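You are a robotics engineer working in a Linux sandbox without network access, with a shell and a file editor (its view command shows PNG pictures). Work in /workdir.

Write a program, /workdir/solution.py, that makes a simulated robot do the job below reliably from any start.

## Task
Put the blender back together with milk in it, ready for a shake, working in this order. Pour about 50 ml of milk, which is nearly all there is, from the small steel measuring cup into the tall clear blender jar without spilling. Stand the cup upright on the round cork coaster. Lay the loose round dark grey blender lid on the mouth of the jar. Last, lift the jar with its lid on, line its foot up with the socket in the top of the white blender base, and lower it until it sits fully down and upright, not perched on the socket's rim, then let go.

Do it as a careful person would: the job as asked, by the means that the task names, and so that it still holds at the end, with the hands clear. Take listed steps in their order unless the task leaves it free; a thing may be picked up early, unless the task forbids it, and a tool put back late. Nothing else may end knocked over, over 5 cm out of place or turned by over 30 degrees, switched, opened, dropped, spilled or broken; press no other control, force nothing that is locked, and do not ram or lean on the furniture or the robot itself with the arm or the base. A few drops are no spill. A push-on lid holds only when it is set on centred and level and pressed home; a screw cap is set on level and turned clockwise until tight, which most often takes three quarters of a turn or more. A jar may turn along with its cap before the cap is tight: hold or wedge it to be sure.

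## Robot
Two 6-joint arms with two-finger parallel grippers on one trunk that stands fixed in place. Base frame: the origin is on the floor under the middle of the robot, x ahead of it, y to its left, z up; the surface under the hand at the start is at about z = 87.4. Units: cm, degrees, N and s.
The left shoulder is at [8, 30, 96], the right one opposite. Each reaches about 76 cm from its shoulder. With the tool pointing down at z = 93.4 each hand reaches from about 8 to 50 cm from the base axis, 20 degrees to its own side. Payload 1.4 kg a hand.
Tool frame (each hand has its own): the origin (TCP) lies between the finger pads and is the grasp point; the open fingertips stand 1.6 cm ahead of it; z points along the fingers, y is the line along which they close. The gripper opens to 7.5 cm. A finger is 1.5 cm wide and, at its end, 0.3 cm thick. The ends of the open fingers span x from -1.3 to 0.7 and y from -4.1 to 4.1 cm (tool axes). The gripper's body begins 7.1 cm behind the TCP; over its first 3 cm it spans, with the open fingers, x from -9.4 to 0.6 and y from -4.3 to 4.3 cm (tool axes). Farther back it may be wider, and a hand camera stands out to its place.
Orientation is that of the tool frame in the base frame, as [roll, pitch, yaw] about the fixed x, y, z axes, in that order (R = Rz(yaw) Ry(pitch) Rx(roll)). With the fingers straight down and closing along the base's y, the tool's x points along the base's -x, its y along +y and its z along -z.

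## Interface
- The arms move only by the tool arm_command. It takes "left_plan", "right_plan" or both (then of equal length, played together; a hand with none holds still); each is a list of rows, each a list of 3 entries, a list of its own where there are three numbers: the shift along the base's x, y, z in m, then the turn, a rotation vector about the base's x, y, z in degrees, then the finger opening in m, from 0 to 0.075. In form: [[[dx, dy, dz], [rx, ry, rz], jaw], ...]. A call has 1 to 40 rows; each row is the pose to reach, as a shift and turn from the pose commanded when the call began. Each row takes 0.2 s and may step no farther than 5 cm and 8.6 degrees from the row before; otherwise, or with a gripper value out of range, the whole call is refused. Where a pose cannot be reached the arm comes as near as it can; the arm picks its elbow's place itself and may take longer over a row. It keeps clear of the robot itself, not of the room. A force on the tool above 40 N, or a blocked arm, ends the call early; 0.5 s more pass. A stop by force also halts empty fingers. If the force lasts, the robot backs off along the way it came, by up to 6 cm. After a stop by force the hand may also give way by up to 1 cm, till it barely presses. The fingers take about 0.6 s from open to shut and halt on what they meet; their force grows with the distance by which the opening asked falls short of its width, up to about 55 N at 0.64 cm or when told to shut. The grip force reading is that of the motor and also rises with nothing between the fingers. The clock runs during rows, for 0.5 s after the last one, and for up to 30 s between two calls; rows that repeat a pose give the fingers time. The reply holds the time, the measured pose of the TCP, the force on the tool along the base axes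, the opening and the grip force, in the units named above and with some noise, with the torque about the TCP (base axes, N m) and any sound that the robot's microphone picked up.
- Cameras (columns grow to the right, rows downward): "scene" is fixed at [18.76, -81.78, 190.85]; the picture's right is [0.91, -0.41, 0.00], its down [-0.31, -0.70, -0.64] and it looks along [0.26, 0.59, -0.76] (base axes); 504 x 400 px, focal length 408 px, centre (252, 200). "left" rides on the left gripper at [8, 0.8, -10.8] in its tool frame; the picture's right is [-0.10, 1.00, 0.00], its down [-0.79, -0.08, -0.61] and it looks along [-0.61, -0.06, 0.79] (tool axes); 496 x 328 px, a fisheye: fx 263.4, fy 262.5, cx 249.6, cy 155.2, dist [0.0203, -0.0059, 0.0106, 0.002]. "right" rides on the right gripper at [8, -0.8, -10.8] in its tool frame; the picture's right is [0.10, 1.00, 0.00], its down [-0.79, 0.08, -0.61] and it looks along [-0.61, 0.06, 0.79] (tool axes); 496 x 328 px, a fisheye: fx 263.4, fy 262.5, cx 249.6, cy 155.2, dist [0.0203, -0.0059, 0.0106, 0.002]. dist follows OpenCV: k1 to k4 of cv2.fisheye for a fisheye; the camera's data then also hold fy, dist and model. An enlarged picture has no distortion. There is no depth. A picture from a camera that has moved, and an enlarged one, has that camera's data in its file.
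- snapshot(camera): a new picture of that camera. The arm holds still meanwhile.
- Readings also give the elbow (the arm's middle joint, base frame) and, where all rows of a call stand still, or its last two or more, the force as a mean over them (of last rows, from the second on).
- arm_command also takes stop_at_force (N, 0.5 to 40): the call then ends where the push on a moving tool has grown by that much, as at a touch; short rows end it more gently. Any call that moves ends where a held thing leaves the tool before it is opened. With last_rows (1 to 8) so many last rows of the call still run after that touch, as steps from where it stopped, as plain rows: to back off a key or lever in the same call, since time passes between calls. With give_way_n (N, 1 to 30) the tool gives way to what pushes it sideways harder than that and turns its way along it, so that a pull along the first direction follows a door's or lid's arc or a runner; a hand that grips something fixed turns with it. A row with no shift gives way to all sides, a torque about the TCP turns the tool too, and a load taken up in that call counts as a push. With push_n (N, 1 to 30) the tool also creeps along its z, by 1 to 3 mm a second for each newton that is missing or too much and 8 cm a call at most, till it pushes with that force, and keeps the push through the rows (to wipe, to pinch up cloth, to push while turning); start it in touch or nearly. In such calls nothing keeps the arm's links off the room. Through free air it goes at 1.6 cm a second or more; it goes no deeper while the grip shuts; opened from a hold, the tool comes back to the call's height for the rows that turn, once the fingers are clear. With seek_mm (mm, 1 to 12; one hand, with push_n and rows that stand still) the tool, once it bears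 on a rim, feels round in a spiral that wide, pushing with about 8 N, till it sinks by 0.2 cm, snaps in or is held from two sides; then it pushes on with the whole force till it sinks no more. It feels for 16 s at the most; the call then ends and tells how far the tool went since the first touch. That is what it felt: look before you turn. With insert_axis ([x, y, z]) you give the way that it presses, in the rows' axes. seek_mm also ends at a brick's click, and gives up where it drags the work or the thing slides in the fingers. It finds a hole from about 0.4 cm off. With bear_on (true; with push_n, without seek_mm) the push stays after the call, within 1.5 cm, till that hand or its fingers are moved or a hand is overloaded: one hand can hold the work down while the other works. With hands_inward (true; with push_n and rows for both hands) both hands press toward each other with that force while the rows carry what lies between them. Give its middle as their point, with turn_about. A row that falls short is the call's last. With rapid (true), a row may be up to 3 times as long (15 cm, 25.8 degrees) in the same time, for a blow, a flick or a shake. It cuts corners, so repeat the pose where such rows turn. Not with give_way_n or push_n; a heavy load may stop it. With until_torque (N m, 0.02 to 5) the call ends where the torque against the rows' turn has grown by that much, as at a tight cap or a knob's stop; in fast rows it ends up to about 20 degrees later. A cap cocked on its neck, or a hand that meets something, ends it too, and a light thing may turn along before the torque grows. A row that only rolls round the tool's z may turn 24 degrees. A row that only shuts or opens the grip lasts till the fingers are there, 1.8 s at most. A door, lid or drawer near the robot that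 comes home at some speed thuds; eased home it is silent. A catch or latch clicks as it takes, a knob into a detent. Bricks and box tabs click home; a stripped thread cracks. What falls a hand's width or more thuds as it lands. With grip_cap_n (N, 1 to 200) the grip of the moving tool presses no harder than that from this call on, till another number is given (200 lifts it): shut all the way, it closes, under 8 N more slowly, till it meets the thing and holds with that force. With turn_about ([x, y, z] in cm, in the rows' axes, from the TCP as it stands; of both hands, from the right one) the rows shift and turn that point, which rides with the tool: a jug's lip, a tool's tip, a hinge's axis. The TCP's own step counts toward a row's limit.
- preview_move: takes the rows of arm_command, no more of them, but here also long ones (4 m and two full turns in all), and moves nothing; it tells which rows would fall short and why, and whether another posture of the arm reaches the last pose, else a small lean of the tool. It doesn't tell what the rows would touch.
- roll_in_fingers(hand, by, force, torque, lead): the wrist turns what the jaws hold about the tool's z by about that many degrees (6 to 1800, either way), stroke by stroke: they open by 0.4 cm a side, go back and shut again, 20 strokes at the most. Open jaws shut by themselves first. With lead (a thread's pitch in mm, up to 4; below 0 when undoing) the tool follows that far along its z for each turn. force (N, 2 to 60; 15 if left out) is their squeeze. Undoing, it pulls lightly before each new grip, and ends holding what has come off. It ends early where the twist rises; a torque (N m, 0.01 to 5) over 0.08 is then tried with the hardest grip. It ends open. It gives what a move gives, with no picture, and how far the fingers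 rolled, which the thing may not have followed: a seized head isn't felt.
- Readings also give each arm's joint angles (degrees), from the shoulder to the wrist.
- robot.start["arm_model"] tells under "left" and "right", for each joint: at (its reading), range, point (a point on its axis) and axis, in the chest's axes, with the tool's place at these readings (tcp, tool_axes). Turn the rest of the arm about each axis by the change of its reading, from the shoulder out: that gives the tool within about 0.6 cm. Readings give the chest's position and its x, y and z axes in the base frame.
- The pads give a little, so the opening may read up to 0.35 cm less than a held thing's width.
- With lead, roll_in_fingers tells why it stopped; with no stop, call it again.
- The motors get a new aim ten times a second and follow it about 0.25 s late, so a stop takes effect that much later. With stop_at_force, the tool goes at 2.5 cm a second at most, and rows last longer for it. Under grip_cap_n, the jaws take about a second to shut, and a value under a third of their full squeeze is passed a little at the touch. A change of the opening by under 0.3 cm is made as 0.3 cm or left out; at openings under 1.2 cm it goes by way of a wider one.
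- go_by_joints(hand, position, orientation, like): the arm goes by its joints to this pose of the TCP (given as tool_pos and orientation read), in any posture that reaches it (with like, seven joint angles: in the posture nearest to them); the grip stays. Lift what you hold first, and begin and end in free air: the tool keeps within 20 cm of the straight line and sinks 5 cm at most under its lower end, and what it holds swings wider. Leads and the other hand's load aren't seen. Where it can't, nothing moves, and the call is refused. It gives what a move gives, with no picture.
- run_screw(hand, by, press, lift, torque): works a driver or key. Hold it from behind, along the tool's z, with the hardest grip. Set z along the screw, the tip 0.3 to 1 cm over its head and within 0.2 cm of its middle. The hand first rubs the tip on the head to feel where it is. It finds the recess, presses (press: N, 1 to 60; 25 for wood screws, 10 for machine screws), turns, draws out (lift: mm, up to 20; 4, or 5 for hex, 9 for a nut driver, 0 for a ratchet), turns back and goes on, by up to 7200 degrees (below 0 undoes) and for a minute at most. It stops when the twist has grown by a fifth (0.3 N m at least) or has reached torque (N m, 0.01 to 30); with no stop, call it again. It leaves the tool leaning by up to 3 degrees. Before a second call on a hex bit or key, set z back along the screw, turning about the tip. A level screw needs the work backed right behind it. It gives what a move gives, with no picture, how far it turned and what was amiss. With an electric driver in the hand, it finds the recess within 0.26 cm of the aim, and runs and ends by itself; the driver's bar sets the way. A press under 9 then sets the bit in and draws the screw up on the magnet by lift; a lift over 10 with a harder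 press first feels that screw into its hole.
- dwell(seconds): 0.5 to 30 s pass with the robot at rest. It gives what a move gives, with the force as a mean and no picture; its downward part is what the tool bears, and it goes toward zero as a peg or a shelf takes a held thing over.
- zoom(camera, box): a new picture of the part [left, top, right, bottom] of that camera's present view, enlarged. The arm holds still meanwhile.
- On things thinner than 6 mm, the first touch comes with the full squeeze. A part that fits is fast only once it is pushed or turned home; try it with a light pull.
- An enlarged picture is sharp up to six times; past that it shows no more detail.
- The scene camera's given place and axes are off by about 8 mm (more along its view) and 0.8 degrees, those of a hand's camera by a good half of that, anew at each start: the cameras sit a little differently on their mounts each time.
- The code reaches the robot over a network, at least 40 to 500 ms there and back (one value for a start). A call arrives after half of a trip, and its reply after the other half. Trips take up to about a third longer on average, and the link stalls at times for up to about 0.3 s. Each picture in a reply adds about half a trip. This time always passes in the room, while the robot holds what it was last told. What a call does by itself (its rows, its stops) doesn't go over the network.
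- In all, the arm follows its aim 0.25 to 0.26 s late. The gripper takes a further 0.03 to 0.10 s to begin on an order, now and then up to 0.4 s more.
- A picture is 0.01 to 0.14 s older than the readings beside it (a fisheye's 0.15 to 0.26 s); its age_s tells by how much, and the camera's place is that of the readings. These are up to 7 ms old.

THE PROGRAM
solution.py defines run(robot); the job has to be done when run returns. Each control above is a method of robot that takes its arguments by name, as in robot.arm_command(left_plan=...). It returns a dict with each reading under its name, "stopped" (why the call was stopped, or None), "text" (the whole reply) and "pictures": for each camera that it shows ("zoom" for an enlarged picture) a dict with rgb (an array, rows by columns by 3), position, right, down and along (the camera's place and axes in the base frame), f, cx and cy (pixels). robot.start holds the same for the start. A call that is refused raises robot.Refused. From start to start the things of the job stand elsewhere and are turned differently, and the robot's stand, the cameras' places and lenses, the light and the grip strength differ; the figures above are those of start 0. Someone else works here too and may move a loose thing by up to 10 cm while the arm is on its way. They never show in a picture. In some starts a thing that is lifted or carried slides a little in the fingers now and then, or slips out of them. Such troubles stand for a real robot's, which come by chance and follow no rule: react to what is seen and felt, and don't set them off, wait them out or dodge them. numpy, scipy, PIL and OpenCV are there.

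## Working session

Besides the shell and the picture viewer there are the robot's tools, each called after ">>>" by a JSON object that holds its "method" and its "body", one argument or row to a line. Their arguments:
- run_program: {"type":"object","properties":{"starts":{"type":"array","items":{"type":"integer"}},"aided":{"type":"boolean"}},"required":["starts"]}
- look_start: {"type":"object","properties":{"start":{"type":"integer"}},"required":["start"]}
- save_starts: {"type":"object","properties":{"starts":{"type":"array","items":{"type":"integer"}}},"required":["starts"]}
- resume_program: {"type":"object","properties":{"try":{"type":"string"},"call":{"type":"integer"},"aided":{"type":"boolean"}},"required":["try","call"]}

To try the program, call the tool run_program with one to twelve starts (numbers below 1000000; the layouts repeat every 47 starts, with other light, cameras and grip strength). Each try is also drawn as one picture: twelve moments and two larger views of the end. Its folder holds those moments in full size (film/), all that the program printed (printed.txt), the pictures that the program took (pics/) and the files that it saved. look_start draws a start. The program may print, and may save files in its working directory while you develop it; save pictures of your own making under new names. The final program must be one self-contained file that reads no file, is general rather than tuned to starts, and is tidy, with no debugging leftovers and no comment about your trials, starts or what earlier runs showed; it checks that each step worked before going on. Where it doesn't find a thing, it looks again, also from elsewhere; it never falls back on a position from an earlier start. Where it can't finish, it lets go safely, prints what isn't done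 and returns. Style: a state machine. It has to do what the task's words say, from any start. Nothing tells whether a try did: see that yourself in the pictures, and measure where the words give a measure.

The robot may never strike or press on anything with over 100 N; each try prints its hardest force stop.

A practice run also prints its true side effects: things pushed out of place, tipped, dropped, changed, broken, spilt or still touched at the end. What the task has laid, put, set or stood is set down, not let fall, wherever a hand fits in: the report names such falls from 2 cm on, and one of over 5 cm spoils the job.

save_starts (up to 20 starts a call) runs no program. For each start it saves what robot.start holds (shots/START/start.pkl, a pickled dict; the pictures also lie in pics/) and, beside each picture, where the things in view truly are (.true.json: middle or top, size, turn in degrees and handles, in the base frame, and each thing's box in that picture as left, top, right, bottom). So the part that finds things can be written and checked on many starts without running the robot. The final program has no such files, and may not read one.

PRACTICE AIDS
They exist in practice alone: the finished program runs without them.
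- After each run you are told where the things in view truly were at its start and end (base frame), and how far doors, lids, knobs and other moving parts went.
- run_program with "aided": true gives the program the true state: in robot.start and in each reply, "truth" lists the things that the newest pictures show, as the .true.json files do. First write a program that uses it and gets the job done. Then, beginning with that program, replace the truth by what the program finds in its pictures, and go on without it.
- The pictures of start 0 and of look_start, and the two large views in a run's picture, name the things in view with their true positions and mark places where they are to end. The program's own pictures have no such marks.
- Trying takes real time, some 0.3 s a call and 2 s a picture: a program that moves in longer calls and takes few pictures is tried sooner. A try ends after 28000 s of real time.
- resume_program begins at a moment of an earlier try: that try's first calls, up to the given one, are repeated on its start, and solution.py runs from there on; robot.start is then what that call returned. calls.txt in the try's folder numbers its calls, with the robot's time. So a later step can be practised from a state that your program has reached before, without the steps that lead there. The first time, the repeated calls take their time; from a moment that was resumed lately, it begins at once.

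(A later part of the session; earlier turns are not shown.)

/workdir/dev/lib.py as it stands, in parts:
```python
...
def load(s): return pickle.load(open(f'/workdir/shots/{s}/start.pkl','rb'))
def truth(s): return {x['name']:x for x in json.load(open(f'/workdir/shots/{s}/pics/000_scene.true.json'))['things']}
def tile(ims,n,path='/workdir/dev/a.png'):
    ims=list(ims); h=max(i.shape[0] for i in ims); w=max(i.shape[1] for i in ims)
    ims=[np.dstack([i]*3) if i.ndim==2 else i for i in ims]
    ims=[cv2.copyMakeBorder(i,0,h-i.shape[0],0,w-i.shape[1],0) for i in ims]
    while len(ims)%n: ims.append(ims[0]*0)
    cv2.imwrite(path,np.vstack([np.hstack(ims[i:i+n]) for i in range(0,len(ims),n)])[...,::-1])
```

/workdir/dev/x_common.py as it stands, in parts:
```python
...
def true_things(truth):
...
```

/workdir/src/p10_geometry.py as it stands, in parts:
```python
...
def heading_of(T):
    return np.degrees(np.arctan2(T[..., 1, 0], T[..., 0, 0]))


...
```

```bash
cd /workdir; cat dev/lib.py dev/x_common.py dev/e3.py dev/b1.py dev/b2.py dev/b3.py
```

```text
import glob, sys, pickle, json, os, time
exec(''.join(open(f).read() for f in sorted(glob.glob('/workdir/src/p*.py'))), globals())
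np.set_printoptions(precision=2, suppress=True, linewidth=170)
def load(s): return pickle.load(open(f'/workdir/shots/{s}/start.pkl','rb'))
def truth(s): return {x['name']:x for x in json.load(open(f'/workdir/shots/{s}/pics/000_scene.true.json'))['things']}
def tile(ims,n,path='/workdir/dev/a.png'):
    ims=list(ims); h=max(i.shape[0] for i in ims); w=max(i.shape[1] for i in ims)
    ims=[np.dstack([i]*3) if i.ndim==2 else i for i in ims]
    ims=[cv2.copyMakeBorder(i,0,h-i.shape[0],0,w-i.shape[1],0) for i in ims]
    while len(ims)%n: ims.append(ims[0]*0)
    cv2.imwrite(path,np.vstack([np.hstack(ims[i:i+n]) for i in range(0,len(ims),n)])[...,::-1])

import pickle, time
np.set_printoptions(precision=2, suppress=True, linewidth=170)
def true_things(truth):
    t = {x['name']: x for x in truth}; out = {}
    def frame(x, off, handle):
        c = np.array(x['centre']); d = unit(np.array(x['handles'][0])[:2]-c[:2]) if handle else np.zeros(2)
        return standing(c[0]-off*d[0], c[1]-off*d[1], x['foot_top_z'][0], (x['yaw']+handle-360) if handle else 0)
    if 'measuring cup' in t: out['cup'] = frame(t['measuring cup'], 4.35, 360)
    if 'blender jar' in t: out['jar'] = frame(t['blender jar'], 2.6, 180)
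    if 'blender jar lid' in t: out['lid'] = frame(t['blender jar lid'], 0, 0)
    if 'cork coaster' in t: out['coaster'] = frame(t['cork coaster'], 0, 0)
    if 'blender base jar seat' in t: out['base'] = standing(*t['blender base jar seat']['top'][:2], COUNTER)
    return out

def read_pose(r, h): return pose(Rotation.from_euler('xyz', r[h+'_orientation'], degrees=True).as_matrix(), r[h+'_tool_pos'])
def run(robot):
    rng = np.random.default_rng(0); things = true_things(robot.start['truth']); log = [('start', robot.start)]
    st = {'r': robot.start}; cmd = {h: read_pose(robot.start, h) for h in SIDE}; moves = []
    mounts = {h: inv(read_pose(robot.start, h))@View(robot.start['pictures'][h]).T for h in SIDE}
    def play(h, Ts):
        keep = [0]
        for i in range(1, len(Ts)):
            if i == len(Ts)-1 or np.linalg.norm(Ts[i+1][:3, 3]-Ts[keep[-1]][:3, 3]) > 4.2 or np.linalg.norm(turn_between(Ts[keep[-1]], Ts[i+1])) > 8: keep.append(i)
        Ts = through(list(Ts[keep]), 4.4, 8.2)[1:]; Ts = np.concatenate([Ts, Ts[-1:]]); T0 = read_pose(st['r'], h)
        for i in range(0, len(Ts), 40):
            part = Ts[i:i+40]
            st['r'] = r = robot.arm_command(**{h+'_plan': [[((T[:3, 3]-T0[:3, 3])/100).tolist(), turn_between(T0, T).tolist(), 0.075] for T in part]})
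            cmd[h] = nudge(cmd[h], np.r_[part[-1][:3, 3]-T0[:3, 3], turn_between(T0, part[-1])]); T0 = part[-1]
            short = 'out of reach' in r['text']
            if r['stopped'] or short: print(r['stopped'], [l for l in r['text'].split('\n') if 'reach' in l])
            moves.append((h, cmd[h], read_pose(r, h), inverse(h, Ts[max(i+len(part)-3, 0)]), short, r[h+'_contact_force']))
    def go(h, q):
        o = OTHER[h]; Ts = empty_route(h, inverse(h, read_pose(st['r'], h)), q, WIDE, things, arm_balls(o, inverse(o, read_pose(st['r'], o)), WIDE), rng)
        if Ts is None: print('no route'); return False
        play(h, Ts); return True
    for h in SIDE: go(h, PARKED)
    log.append(('scene', robot.snapshot(camera='scene'))); sv = View(robot.start['pictures']['scene']); b = things['base'][:3, 3]
    for dy in (-24, 4, 34):
        u, v = sv.project(b+[-24, dy, 0]); hh = 75; w = 94; u = min(max(u, w), 504-w); v = min(max(v, hh), 400-hh)
        log.append(('map', robot.zoom(camera='scene', box=[int(u-w), int(v-hh), int(u+w), int(v+hh)])))
    for h in SIDE:
        q = rng.uniform(JOINT_LOW, JOINT_HIGH, (200000, 6)); q[:, 0] = rng.uniform(-30, 60, len(q)); q = q[joint_room(q) > 8]
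        C = forward(h, q)@mounts[h]; a = C[:, :3, :3]@unit(np.array([0, -.25, 1.])); high = C[:, 2, 3]-COUNTER; g = C[:, :3, 3]-a*(high/a[:, 2])[:, None]-b
        q = q[(a[:, 2] < -0.55) & (high > 15) & (g[:, 0] > -34) & (g[:, 0] < -18) & (g[:, 1] > -25) & (g[:, 1] < 45)]
        q = q[arm_gap(h, q, WIDE, things) > 4]; print(h, len(q))
        for k in q[:12]:
            if go(h, k): log.append(('hand', {**st['r'], **robot.snapshot(camera=h)}))
        go(h, PARKED)
    pickle.dump((log, moves), open('log.pkl', 'wb'))
from lib import *
exec(open('x_common.py').read())
def read_pose(r, h): return pose(Rotation.from_euler('xyz', r[h+'_orientation'], degrees=True).as_matrix(), r[h+'_tool_pos'])
def circle(v,c,r,sign,chan):
    c=np.array(c,float)
    for it,w in enumerate((2.5,1.0,0.4,0.3)):
        n=ring(1,0,90); s=np.linspace(-w,w,61); X=c+n[:,None]*(r+s)[None,:,None]
        p=v.sample(chan,v.project(X)); g=sign*np.gradient(cv2.GaussianBlur(p,(0,0),1.2),axis=1); k=g.argmax(1)
        far=n[:,:2]@unit(c[:2]-v.eye[:2])>-0.1
        f=least_squares(lambda x:(n[:,:2]@x-s[k])[far],[0,0],loss='cauchy',f_scale=0.05 if it>1 else 0.3); c[:2]+=f.x
    return c
out={}
for s in (4,9,12):
    log,moves=pickle.load(open(f'/workdir/runs/008_start{s}/log.pkl','rb')); st=log[0][1]; th=true_things(st['truth'])
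    maps=[View(r['pictures']['zoom']) for t,r in log if t=='map']; S0=maps[0].T; cm=CounterMap(maps); shots=[]
    for t,r in log:
        if t!='hand': continue
        h=list(r['pictures'])[0]; v=View(r['pictures'][h]); o=cm.locate(v,True)
        if o is None: print('fail',s,h); continue
        k=np.linspace(0,len(o[0])-1,min(len(o[0]),80)).astype(int); shots.append((h,r,v,o[0][k],(o[1][k]-S0[:3,3])@S0[:3,:3]))
    def pts(S,d): d=d@S[:3,:3].T; return S[:3,3]+d*((COUNTER-S[2,3])/d[:,2:])
    def poses(S):
        fs=[least_squares(lambda x:(v.project(pts(S,d),nudge(v.T,x))-uv).ravel(),np.zeros(6),method='lm') for h,r,v,uv,d in shots]
        return np.concatenate([f.fun for f in fs]),[nudge(a[2].T,f.x) for a,f in zip(shots,fs)]
    f=least_squares(lambda x:poses(nudge(S0,[0,0,0,x[0],x[1],0]))[0],[0,0],diff_step=1e-3,x_scale=1,loss='soft_l1',f_scale=0.3,jac=lambda x:np.stack([(poses(nudge(S0,[0,0,0,*(x+e),0]))[0]-poses(nudge(S0,[0,0,0,*x,0]))[0])/0.02 for e in np.eye(2)*0.02],1),max_nfev=6)
    S=nudge(S0,[0,0,0,*f.x,0]); cams=poses(S)[1]
    for v in maps: v.T=S
    a=circle(maps[0],th['lid'][:3,3]+[0,0,1.8],7.47,1,maps[0].grey)
    rgb=maps[2].rgb.astype(np.float32); b=circle(maps[2],th['coaster'][:3,3]+[0,0,.5],4.8,-1,rgb[...,0]-rgb[...,2])
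    A,B=th['lid'][:3,3],th['coaster'][:3,3]; sc=np.linalg.norm((B-A)[:2])/np.linalg.norm((b-a)[:2]); R=spin(2,bearing(B-A)-bearing(b-a))
    a[2]=COUNTER; fix=lambda C:pose(R@C[:3,:3],A+sc*R@(C[:3,3]-a))
    print(s,'tilt',f.x,'scale',sc,'yaw',bearing(B-A)-bearing(b-a),'scene shift',fix(S)[:3,3]-S0[:3,3])
    out[s]=({h:inv(read_pose(st,h))@View(st['pictures'][h]).T for h in SIDE},[(x[0],inverse(x[0],read_pose(x[1],x[0])),fix(C),x[1]) for x,C in zip(shots,cams)],moves)
pickle.dump(out,open('b1.pkl','wb'))
from lib import *
out=pickle.load(open('b1.pkl','rb'))
def grav(h,q):
    up,fo,wr,to=link_frames(h,q); s=SIDE[h]; W=placed(wr,[[0,0,WRIST]])[...,0,:]
    P=[np.broadcast_to(arm_root(h),W.shape),up[...,:3,3],fo[...,:3,3],wr[...,:3,3],W,W]
    ax=[np.broadcast_to(-s*UP,W.shape),up[...,:3,1],up[...,:3,1],up[...,:3,1],-s*wr[...,:3,0],-s*to[...,:3,2]]
    ms=[(1.47,(P[1]+P[2])/2,1),(0.98,(P[2]+P[3])/2,2),(0.47,(P[3]+W)/2,3),(0.4,placed(to,[[-4.4,0,-15.5]])[...,0,:],4),(0.7,placed(to,[[-4,0,-9]])[...,0,:],5)]
    return np.stack([sum((ax[j]*np.cross((c-P[j])/100,[0,0,-9.81*m])).sum(-1) for m,c,l in ms if l>=j) for j in range(6)],-1)
if __name__=='__main__':
 for s,(mounts,shots,moves) in out.items():
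  for h in SIDE:
    q=np.array([x[1] for x in shots if x[0]==h]); C=np.array([x[2] for x in shots if x[0]==h]); G=grav(h,q)
    D=[]
    for k in q:
        m=min((m for m in moves if m[0]==h),key=lambda m:np.abs(inverse(h,m[2])-k).max()); D.append(np.sign(inverse(h,m[1])-m[3]))
    D=np.array(D)
    for use in ('t','tg','tb','td','tl'):
        def res(x):
            qq=q+x[:6]+('g' in use)*x[15:21]*G+('b' in use)*x[15:21]*np.tanh(G/0.1)+('d' in use)*x[15:21]*D
            M=shifted(forward(h,qq),x[12:15])
            if 'l' in use:
                fr=link_frames(h,qq); M=shifted(M,x[15]*fr[0][:,:3,2]+x[16]*fr[1][:,:3,2]+x[17]*fr[2][:,:3,2]+x[18]*fr[2][:,:3,0])
            M=M@nudge(mounts[h],x[6:12])
            return np.r_[(np.c_[(C[:,:3,3]-M[:,:3,3])/0.07,turn_between(M,C)/0.15]).ravel(),x/np.r_[[3]*6,[.5]*6,[1]*9]]
        f=least_squares(res,np.zeros(21)); e=f.fun[:-21].reshape(-1,6)*([.07]*3+[.15]*3)
        print(s,h[0],use.ljust(2),'%4.0f'%(2*f.cost),e.std(0),'off',f.x[:6],'sh',f.x[12:15],f.x[15:] if use!='t' else f.x[6:12])
from b2 import *
sets=[]
for s,(mounts,shots,moves) in out.items():
  for h in SIDE:
    q=np.array([x[1] for x in shots if x[0]==h]); C=np.array([x[2] for x in shots if x[0]==h]); G=grav(h,q); D=[]
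    for k in q:
        m=min((m for m in moves if m[0]==h),key=lambda m:np.abs(inverse(h,m[2])-k).max()); D.append(np.sign(inverse(h,m[1])-m[3]))
    sets.append((h,q,C,G,np.array(D),mounts[h]))
    ms=[m for m in moves if m[0]==h]
    # tracking
    R=np.array([m[2] for m in ms]); Cm=np.array([m[1] for m in ms]); qr=inverse(h,R); Gm=grav(h,qr)
    prev=np.vstack([inverse(h,Cm[:1])*0,inverse(h,Cm[:-1])]); 
    def res(x):
        qc=inverse(h,pose(Cm[:,:3,:3],Cm[:,:3,3]+x[:3])); d=np.tanh((qr-np.vstack([qr[:1],qr[:-1]]))/1.0)
        return np.r_[np.nan_to_num(qr-qc-x[3:9]*d-x[9:15]*Gm-x[15:21])[1:].ravel()/0.1,x/3]
    f=least_squares(res,np.zeros(21)); e=f.fun[:-21].reshape(-1,6)*.1
    print(s,h,'rms',e.std(0),'p0',f.x[:3],'fric',f.x[3:9],'g',f.x[9:15],'c',f.x[15:])
for use in ('','g','gb','gbd'):
    def res(x):
        o=[]
        for i,(h,q,C,G,D,mo) in enumerate(sets):
            y=x[18+15*i:33+15*i]; qq=q+y[:6]+('g' in use)*x[:6]*G+('b' in use)*x[6:12]*np.tanh(G/[1,.5,.5,.1,.05,.05])+('d' in use)*x[12:18]*D
            M=shifted(forward(h,qq),y[12:15])@nudge(mo,y[6:12])
            o+=[np.c_[(C[:,:3,3]-M[:,:3,3])/0.07,turn_between(M,C)/0.15].ravel()]
        return np.concatenate(o+[x[:18]/.5,x[18:]/np.tile(np.r_[[3]*6,[.5]*6,[1]*3],6)])
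    f=least_squares(res,np.zeros(108)); e=f.fun[:-108].reshape(-1,6)*([.07]*3+[.15]*3)
    print(use,e.std(0),'g',f.x[:6],'b',f.x[6:12],'d',f.x[12:18])
print(f.x[18:].reshape(6,-1))
```

View /workdir/start0/pics/000_scene.png

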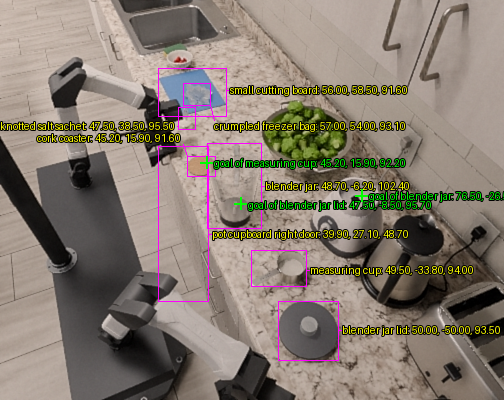

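```bash
cd /workdir; cat shots/0/pics/000_scene.true.json | head -c 5000; ls runs/007_start4 runs/007_start4/pics; cd dev; cat > t0.py <<'E'
from lib import *
exec(open('x_common.py').read())
for s in range(47):
    th=true_things(list(truth(s).values()))
    print(s,' '.join('%s(%.0f,%.0f,%.0f)'%(k,T[0,3],T[1,3],heading_of(T)) if k in('cup','jar') else '%s(%.0f,%.0f)'%(k,T[0,3],T[1,3]) for k,T in th.items()), 'cam',load(s)['pictures']['scene']['position'], round(load(s)['pictures']['scene']['f']))
E
python t0.py
```

```text
{"time_s": 0.0, "things": [{"name": "measuring cup", "centre": [49.5, -33.8, 94.0], "size": [16.5, 7.8, 5.2], "yaw": -173.0, "tilt": 0, "foot_top_z": [91.4, 96.6], "handles": [[44.7, -34.4, 96.4]], "box": [251, 250, 306, 286]}, {"name": "blender jar", "centre": [48.7, -6.2, 102.4], "size": [19.6, 14.4, 22.0], "yaw": -117.0, "tilt": 0, "foot_top_z": [91.4, 113.4], "handles": [[52.4, 1.3, 105.4]], "box": [207, 143, 261, 228]}, {"name": "cork coaster", "centre": [45.2, 15.9, 91.6], "size": [9.6, 9.6, 0.5], "yaw": -55.0, "tilt": 0, "foot_top_z": [91.4, 91.9], "box": [187, 156, 215, 176]}, {"name": "blender jar lid", "centre": [50.0, -50.0, 93.5], "size": [15.0, 15.0, 4.2], "yaw": -180.0, "tilt": 0, "foot_top_z": [91.4, 95.6], "handles": [[50.0, -50.0, 94.4]], "box": [278, 301, 338, 360]}, {"name": "blender base jar seat", "top": [76.5, -26.5, 104.9], "size": [10.0, 10.0], "yaw": -80.0}, {"name": "knotted salt sachet", "centre": [47.5, 38.5, 95.5], "size": [6.5, 5.5, 8.2], "yaw": 180.0, "tilt": 0, "foot_top_z": [91.4, 99.6], "box": [178, 107, 195, 129]}, {"name": "crumpled freezer bag", "centre": [57.0, 54.0, 93.1], "size": [12.0, 15.0, 2.5], "yaw": 180.0, "tilt": 0, "foot_top_z": [91.9, 94.4], "box": [183, 83, 210, 105]}, {"name": "coffee carafe", "centre":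 [46.1, -86.3, 104.2], "size": [19.7, 15.0, 16.4], "yaw": 138.0, "tilt": 0, "foot_top_z": [96.0, 112.4], "handles": [[39.9, -80.8, 106.0]]}, {"name": "small cutting board", "centre": [56.0, 58.5, 91.6], "size": [20.0, 28.0, 0.5], "yaw": -180.0, "tilt": 0, "foot_top_z": [91.4, 91.9], "box": [158, 68, 226, 116]}, {"name": "corner cupboard door", "centre": [25.3, -69.9, 48.7], "handles": [[16.5, -66.0, 76.7]], "moves": "turns", "axis": [0.0, 0.0, -1.0], "pivot": [38.4, -69.1, 10.0], "now": 0.0, "shut_open": [0.0, 100.0]}, {"name": "pot cupboard right door", "centre": [39.9, 27.1, 48.7], "handles": [[36.0, 41.9, 76.7]], "moves": "turns", "axis": [0.0, 0.0, 1.0], "pivot": [39.1, 7.9, 10.0], "now": 0.0, "shut_open": [0.0, 100.0], "box": [158, 146, 208, 301]}]}runs/007_start4:
calls.txt
film
film.png
log.pkl
pics
printed.txt
solution.py

runs/007_start4/pics:
000_left.json
000_left.png
000_right.json
000_right.png
000_scene.json
000_scene.png
007_scene.json
007_scene.png
008_zoom.json
008_zoom.png
009_zoom.json
009_zoom.png
010_zoom.json
010_zoom.png
011_zoom.json
011_zoom.png
012_zoom.json
012_zoom.png
013_zoom.json
013_zoom.png
014_zoom.json
014_zoom.png
015_zoom.json
015_zoom.png
016_zoom.json
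016_zoom.png
020_left.json
020_left.png
021_zoom.json
021_zoom.png
025_left.json
025_left.png
026_zoom.json
026_zoom.png
030_left.json
030_left.png
031_zoom.json
031_zoom.png
035_left.json
035_left.png
039_left.json
039_left.png
046_right.json
046_right.png
047_zoom.json
047_zoom.png
051_right.json
051_right.png
052_zoom.json
052_zoom.png
056_right.json
056_right.png
057_zoom.json
057_zoom.png
061_right.json
061_right.png
063_zoom.json
063_zoom.png
067_right.json
067_right.png
068_zoom.json
068_zoom.png
072_right.json
072_right.png
073_zoom.json
073_zoom.png
077_right.json
077_right.png
081_zoom.json
081_zoom.png
085_zoom.json
085_zoom.png
089_zoom.json
089_zoom.png
092_zoom.json
092_zoom.png
0 cup(54,-33,-173) jar(48,-9,63) lid(50,-50) coaster(45,16) base(76,-26) cam [ 18.76 -81.78 190.85] 408
1 cup(55,-29,-177) jar(52,-15,0) lid(50,-55) coaster(44,11) base(76,-32) cam [ -0.7  -81.27 178.14] 401
2 cup(47,-26,155) jar(51,2,-93) lid(50,-40) coaster(50,17) base(76,-16) cam [ 34.9   48.82 194.93] 492
3 cup(46,-25,1) jar(49,-5,141) lid(50,-40) coaster(54,19) base(76,-16) cam [ 22.   -61.09 195.09] 427
4 cup(47,-21,-3) jar(51,1,-92) lid(50,-40) coaster(50,24) base(76,-16) cam [ 37.79  54.26 191.66] 440
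5 cup(47,-33,-6) jar(44,-11,-24) lid(50,-50) coaster(52,7) base(76,-26) cam [  3.48 -60.38 200.17] 394
6 cup(49,-18,174) jar(50,-1,162) lid(50,-40) coaster(50,20) base(76,-16) cam [ 21.86  47.2  192.15] 386
7 cup(46,-31,168) jar(45,-5,-107) lid(45,-45) coaster(44,15) base(72,-22) cam [  5.47 -57.98 188.03] 380
8 cup(44,-19,7) jar(52,0,0) lid(50,-40) coaster(49,25) base(76,-16) cam [  8.44 -92.89 210.73] 546
9 cup(40,-30,40) jar(42,-7,164) lid(45,-45) coaster(37,19) base(72,-22) cam [ 25.28 -63.76 193.53] 398
10 cup(48,-34,34) jar(49,-12,167) lid(50,-50) coaster(49,12) base(76,-26) cam [-17.42 -47.46 190.02] 398
11 cup(53,-16,-156) jar(49,0,159) lid(50,-40) coaster(48,19) base(76,-16) cam [ 10.84  55.93 178.24] 369
12 cup(41,-25,-75) jar(48,-11,178) lid(50,-50) coaster(50,6) base(76,-26) cam [  9.11  93.48 190.19] 497
13 cup(51,-27,97) jar(51,-3,93) lid(50,-40) coaster(42,24) base(76,-16) cam [ 10.31 -64.36 186.21] 406
14 cup(48,-30,-170) jar(49,-16,-174) lid(50,-50) coaster(42,17) base(76,-26) cam [  6.38 -75.61 191.45] 369
15 cup(48,-17,-59) jar(52,0,0) lid(50,-40) coaster(54,16) base(76,-16) cam [ 20.79  61.29 179.1 ] 377
16 cup(55,-24,136) jar(51,-3,167) lid(50,-40) coaster(44,23) base(76,-16) cam [ 13.16 -70.15 183.11] 395
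17 cup(55,-22,-166) jar(50,1,-99) lid(50,-40) coaster(54,22) base(76,-16) cam [ -3.98 -72.58 165.51] 394
18 cup(49,-24,-73) jar(43,-9,-7) lid(50,-50) coaster(49,11) base(76,-26) cam [  3.5  -50.48 199.43] 502
19 cup(44,-23,90) jar(52,0,0) lid(50,-40) coaster(45,18) base(76,-16) cam [ 29.72  69.92 222.06] 550
20 cup(57,-29,-178) jar(50,-12,172) lid(50,-50) coaster(45,5) base(76,-26) cam [  2.22 -77.41 178.79] 403
21 cup(56,-22,-173) jar(44,-3,-82) lid(50,-40) coaster(54,19) base(76,-16) cam [ 47.75  50.59 194.99] 450
22 cup(46,-30,104) jar(52,-5,0) lid(50,-45) coaster(50,15) base(76,-22) cam [ 19.01  66.23 170.77] 353
23 cup(50,-18,131) jar(47,4,12) lid(50,-40) coaster(51,24) base(76,-16) cam [ -1.43  94.54 181.21] 524
24 cup(56,-30,-173) jar(52,-15,0) lid(50,-55) coaster(45,15) base(76,-32) cam [ 11.8  -65.34 199.58] 444
25 cup(39,-25,21) jar(53,-3,88) lid(50,-40) coaster(54,20) base(76,-16) cam [ -8.95 -51.91 181.86] 398
26 cup(41,-24,64) jar(52,0,0) lid(50,-40) coaster(42,25) base(76,-16) cam [ 20.96 -56.35 196.16] 411
27 cup(48,-23,102) jar(52,0,0) lid(50,-40) coaster(41,29) base(76,-16) cam [  2.99 -41.55 193.11] 458
28 cup(43,-32,10) jar(51,-15,106) lid(50,-50) coaster(53,11) base(76,-26) cam [-11.8  -61.68 189.11] 488
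29 cup(49,-23,-170) jar(52,-10,0) lid(50,-50) coaster(51,11) base(76,-26) cam [ -0.27 -59.86 191.64] 442
30 cup(42,-28,-1) jar(47,-8,-95) lid(50,-50) coaster(46,16) base(76,-26) cam [ 37.6   63.7  229.34] 550
31 cup(55,-36,170) jar(43,-9,-17) lid(50,-50) coaster(53,13) base(76,-26) cam [-20.18 -79.71 220.07] 523
32 cup(43,-21,-3) jar(47,-8,86) lid(50,-40) coaster(43,23) base(76,-16) cam [ 30.09 -89.03 168.84] 384
33 cup(41,-24,37) jar(46,2,5) lid(50,-40) coaster(52,23) base(76,-16) cam [ 15.14  58.99 177.83] 374
34 cup(53,-23,175) jar(51,-3,-166) lid(50,-50) coaster(51,14) base(76,-26) cam [ 37.18  45.68 199.69] 477
35 cup(48,-23,95) jar(52,0,0) lid(50,-40) coaster(49,15) base(76,-16) cam [ 47.97  50.08 196.4 ] 488
36 cup(52,-28,-93) jar(42,-10,0) lid(50,-50) coaster(44,8) base(76,-26) cam [ 37.18  59.17 186.01] 504
37 cup(46,-23,-19) jar(44,-6,89) lid(50,-40) coaster(47,20) base(76,-16) cam [ 18.81 -57.23 195.99] 452
38 cup(49,-19,-145) jar(43,10,92) lid(50,-40) coaster(46,29) base(76,-16) cam [  6.79 -42.69 195.25] 418
39 cup(47,-25,-79) jar(47,-10,-5) lid(50,-50) coaster(44,8) base(76,-26) cam [   3.16 -105.7   206.46] 550
40 cup(43,-31,88) jar(44,-4,-3) lid(50,-45) coaster(45,19) base(76,-22) cam [ -0.86 -59.63 187.45] 433
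41 cup(43,-24,-20) jar(47,-5,0) lid(45,-45) coaster(38,23) base(72,-22) cam [ 31.08 -78.52 183.31] 362
42 cup(47,-26,164) jar(47,-10,0) lid(45,-50) coaster(43,16) base(72,-26) cam [ 10.69 -62.29 192.39] 399
43 cup(51,-26,168) jar(44,-9,4) lid(50,-50) coaster(44,19) base(76,-26) cam [ 44.61  49.93 196.52] 436
44 cup(54,-18,-126) jar(46,-3,2) lid(50,-40) coaster(50,29) base(76,-16) cam [  5.64 -75.82 219.67] 550
45 cup(53,-15,-172) jar(46,-0,-8) lid(50,-40) coaster(52,22) base(76,-16) cam [-20.62 -73.17 208.62] 550
46 cup(44,-30,-11) jar(48,-6,-173) lid(50,-50) coaster(52,11) base(76,-26) cam [ 23.58  60.82 183.96] 495
```

```bash
cd /workdir/dev; cat > t1.py <<'E'
from lib import *
fs=sorted(glob.glob('/workdir/runs/007_start4/pics/*zoom.png'))
ims=[cv2.imread(f)[...,::-1] for f in fs]
print([os.path.basename(f) for f in fs])
tile([cv2.resize(i,None,fx=.66,fy=.66,interpolation=cv2.INTER_AREA) for i in ims],6)
E
python t1.py
```

```text
['008_zoom.png', '009_zoom.png', '010_zoom.png', '011_zoom.png', '012_zoom.png', '013_zoom.png', '014_zoom.png', '015_zoom.png', '016_zoom.png', '021_zoom.png', '026_zoom.png', '031_zoom.png', '047_zoom.png', '052_zoom.png', '057_zoom.png', '063_zoom.png', '068_zoom.png', '073_zoom.png', '081_zoom.png', '085_zoom.png', '089_zoom.png', '092_zoom.png']
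```

View /workdir/dev/a.png

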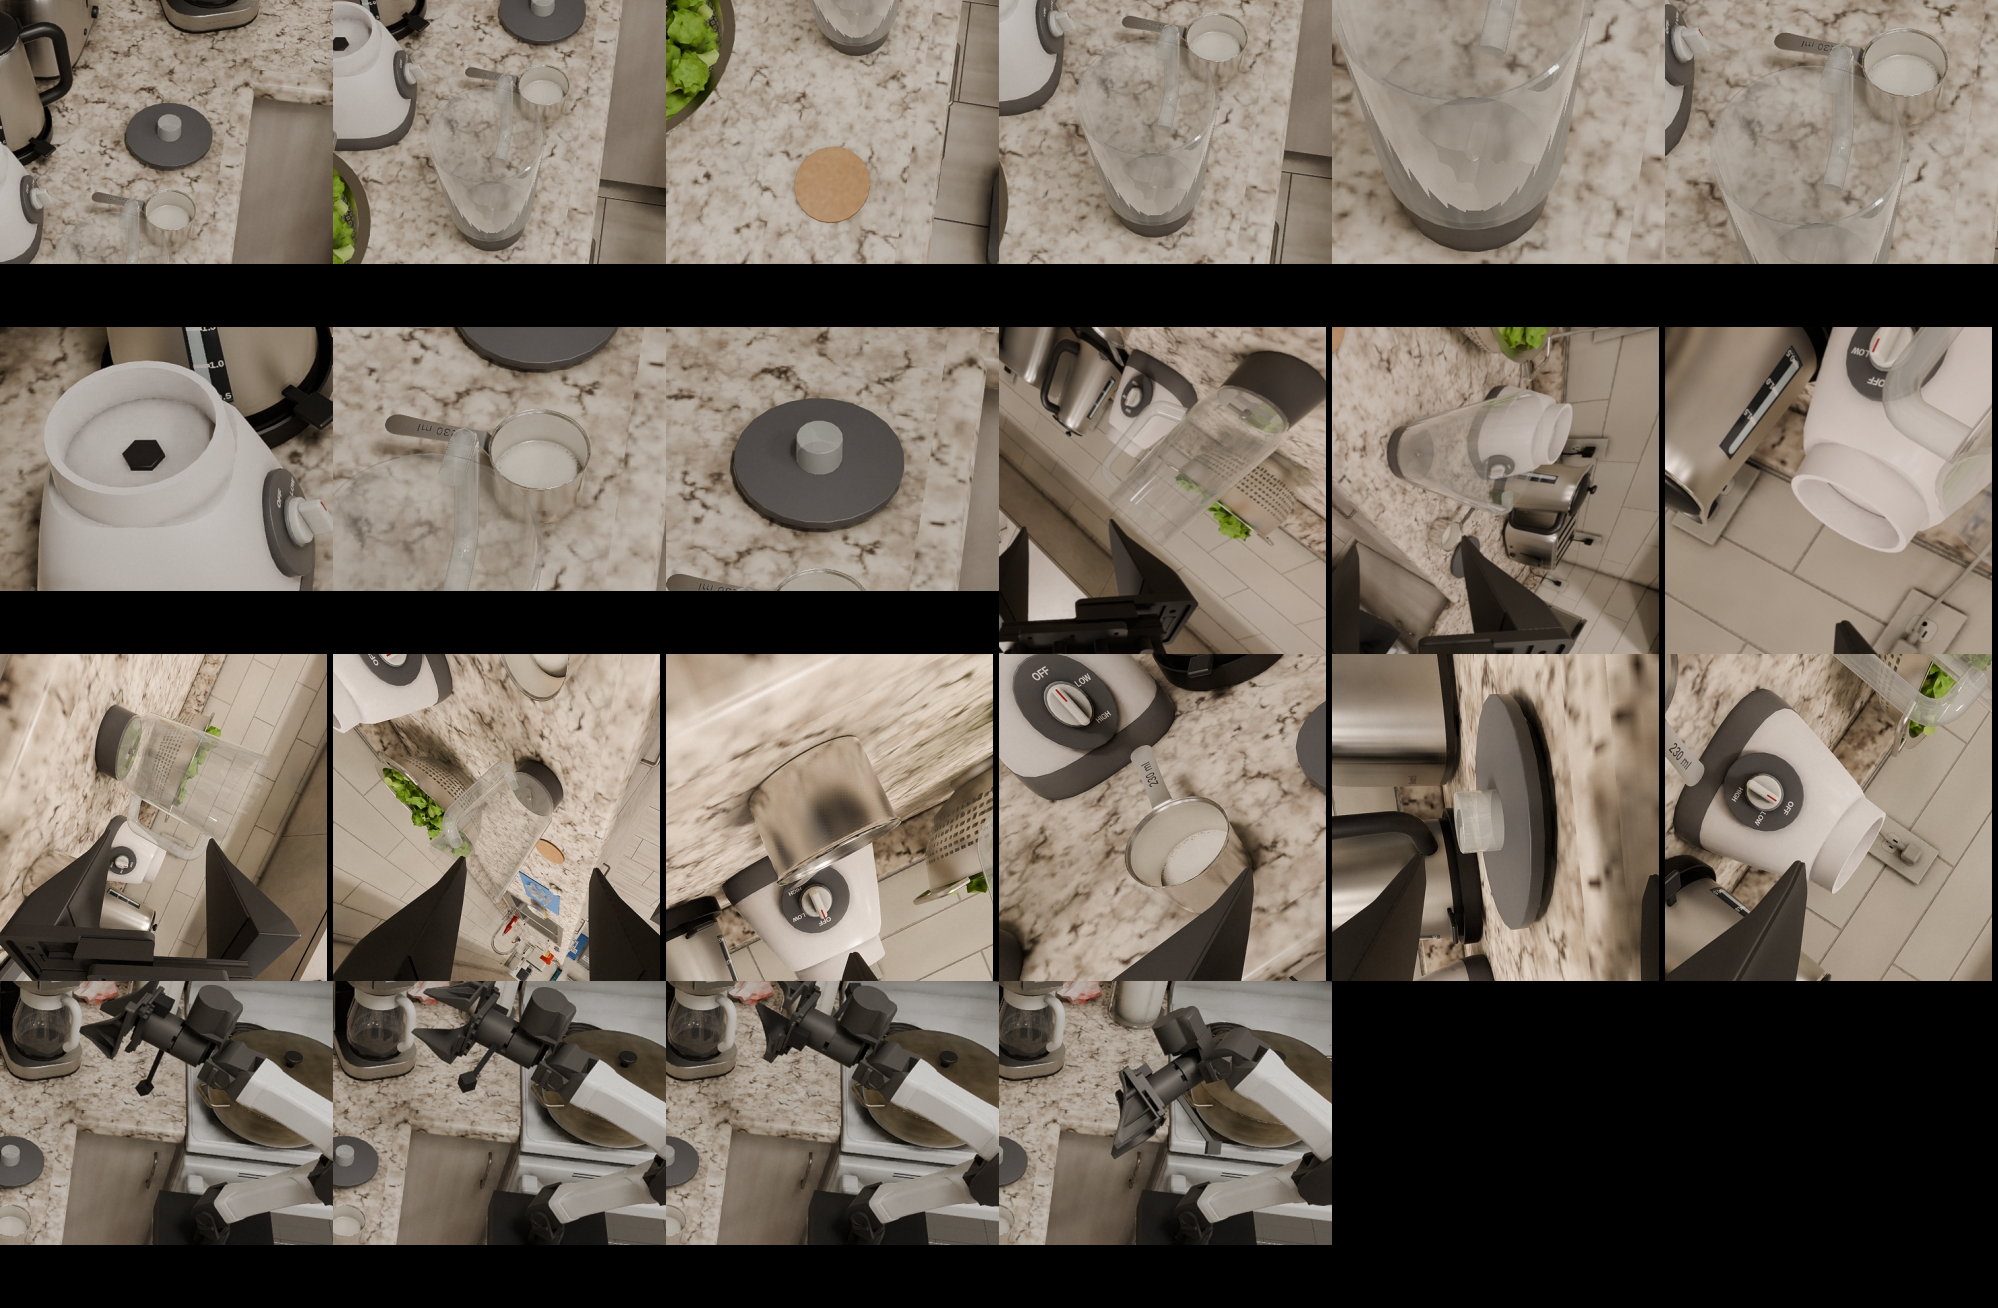

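```bash
cd /workdir/dev; python b3.py 2>&1 | head -12; cat /workdir/runs/008_start4/calls.txt | head -8; python - <<'E'
import pickle
log,m=pickle.load(open('/workdir/runs/008_start4/log.pkl','rb'))
print(log[0][1].keys()); print(log[0][1]['text'][:1500])
print([ (k,v) for k,v in log[-1][1].items() if k not in('pictures','truth')])
E
```

```text
4 left rms [0.23 0.24 0.28 0.31 0.2  0.2 ] p0 [0.08 0.12 0.06] fric [-0.19 -0.37 -0.44 -0.28 -0.27 -0.45] g [-0.   -0.    0.08 -0.47  0.69  3.23] c [ 0.22 -0.05 -0.22  0.29  0.04  0.15]
4 right rms [0.34 0.36 0.72 0.61 0.35 0.46] p0 [-0.07  0.21  0.01] fric [ 0.01 -0.4  -0.52 -0.38 -0.16 -0.41] g [-0.    0.06  0.16 -0.46  0.78 -3.34] c [-0.45 -0.1  -1.01  0.63 -0.27 -0.6 ]
9 left rms [0.06 0.11 0.13 0.14 0.13 0.08] p0 [-0.04  0.04  0.14] fric [-0.21 -0.26 -0.31 -0.24 -0.38 -0.33] g [ 0.   -0.05 -0.4   0.12 -0.05  3.53] c [-0.05  0.34  2.48 -0.33 -0.01 -0.03]
9 right rms [0.32 0.15 0.19 0.26 0.24 0.32] p0 [-0.03 -0.07  0.06] fric [-0.19 -0.18 -0.38 -0.45 -0.31 -0.1 ] g [-0.    0.03 -0.24 -0.42  0.67  1.99] c [ 0.21 -0.05  1.46  0.18  0.08  0.17]
12 left rms [0.28 0.31 0.43 0.47 0.14 0.3 ] p0 [-0.18  0.13  0.05] fric [-0.2  -0.44 -0.35 -0.4  -0.62 -0.09] g [-0.    0.06 -0.1  -0.6  -0.42  6.23] c [-0.04  0.07  0.35  0.35 -0.   -0.04]
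12 right rms [0.79 0.32 0.37 0.86 0.67 0.81] p0 [0.01 0.19 0.18] fric [-0.19 -0.2  -0.64 -0.08 -0.2  -0.56] g [-0.   -0.1  -0.4   1.29 -1.18 -3.1 ] c [-0.6  -0.06  2.73 -1.2  -0.39 -0.57]
 [0.09 0.09 0.1  0.26 0.26 0.19] g [0. 0. 0. 0. 0. 0.] b [0. 0. 0. 0. 0. 0.] d [0. 0. 0. 0. 0. 0.]
g [0.07 0.08 0.1  0.24 0.17 0.18] g [ 0.    0.07  0.23  0.13 -0.24 -0.3 ] b [-0. -0. -0.  0. -0. -0.] d [ 0.  0.  0. -0. -0.  0.]
gb [0.07 0.08 0.09 0.23 0.11 0.18] g [ 0.    0.03  0.17  0.16 -0.56  0.  ] b [ 0.    0.26 -0.15  0.13  0.11 -0.1 ] d [-0. -0. -0. -0. -0. -0.]
gbd [0.07 0.08 0.09 0.23 0.11 0.14] g [ 0.    0.03  0.16  0.15 -0.54  0.  ] b [-0.    0.26 -0.15  0.17  0.09 -0.2 ] d [-0.1   0.01  0.02  0.01 -0.05 -0.03]
[[-0.62 -0.33 -0.77 -3.45 -1.75 -3.98  0.36 -0.44 -1.06 -0.43  0.27  0.21 -1.51 -0.07  0.02]
 [-0.92 -0.3  -0.6   0.8  -2.57  0.13 -0.43  0.2   0.3  -0.   -0.25 -0.03  0.16 -0.2   0.06]
1 2.6 s arm_command
2 5.1 s arm_command
3 5.3 s snapshot
4 5.7 s zoom
5 5.9 s zoom
6 6.2 s zoom
7 12.5 s arm_command
8 12.7 s snapshot
dict_keys(['stopped', 'text', 'time_s', 'left_tool_pos', 'left_orientation', 'left_contact_force', 'left_ft_torque', 'left_gripper_width', 'left_grip_force', 'left_joint angles', 'left_elbow', 'right_tool_pos', 'right_orientation', 'right_contact_force', 'right_ft_torque', 'right_gripper_width', 'right_grip_force', 'right_joint angles', 'right_elbow', 'chest position', 'chest axes', 'truth', 'pictures', 'arm_model'])
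time_s: 0.0
left_tool_pos: [30.33, 30.04, 88.88]
left_orientation: [179.6, -0.5, 179.4]
left_contact_force: [-1.0, 0.7, 0.1]
left_ft_torque: [0.02, -0.01, 0.03]
left_gripper_width: 7.51
left_grip_force: 0.0
left_joint angles: [0.3, 7.6, 0.0, 117.8, 55.1, 90.4, -0.3]
left_elbow: [11.5, 30.0, 122.2]
right_tool_pos: [30.7, -30.25, 88.45]
right_orientation: [-179.6, 0.3, -179.9]
right_contact_force: [-1.0, -0.7, -0.5]
right_ft_torque: [0.0, -0.01, 0.03]
right_gripper_width: 7.51
right_grip_force: 0.0
right_joint angles: [-0.2, 8.0, 0.0, 118.3, 53.4, 90.4, -0.4]
right_elbow: [11.69, -29.99, 122.1]
chest position: [0.01, 0.0, 96.01]
chest axes: [[1.0, 0.0, 0.0], [0.0, 1.0, 0.0], [0.0, 0.0, 1.0]]
[('stopped', None), ('text', 'taken'), ('time_s', 128.1), ('left_tool_pos', [13.85, 43.69, 99.9]), ('left_orientation', [-179.6, 21.3, -119.8]), ('left_contact_force', [-0.1, -0.5, 1.1]), ('left_ft_torque', [-0.06, 0.0, 0.04]), ('left_gripper_width', 7.51), ('left_grip_force', 0.0), ('left_joint angles', [-60.7, -35.3, 0.0, 124.5, 69.5, 89.4, -0.4]), ('left_elbow', [-0.49, 18.42, 117.59]), ('right_tool_pos', [47.73, -33.77, 109.76]), ('right_orientation', [147.5, -35.2, 101.8]), ('right_contact_force', [-4.2, 3.4, -4.0]), ('right_ft_torque', [0.01, -0.03, -0.04]), ('right_gripper_width', 7.51), ('right_grip_force', 0.0), ('right_joint angles', [-25.7, 25.7, 0.0, 64.0, 79.6, 44.6, 67.5]), ('right_elbow', [18.11, -35.81, 119.79]), ("right joints allow a turn about the tool's z of", [50.0, -60.0]), ('chest position', [0.01, 0.0, 96.01]), ('chest axes', [[1.0, 0.0, 0.0], [0.0, 1.0, 0.0], [0.0, 0.0, 1.0]]), ('taken', '')]
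```

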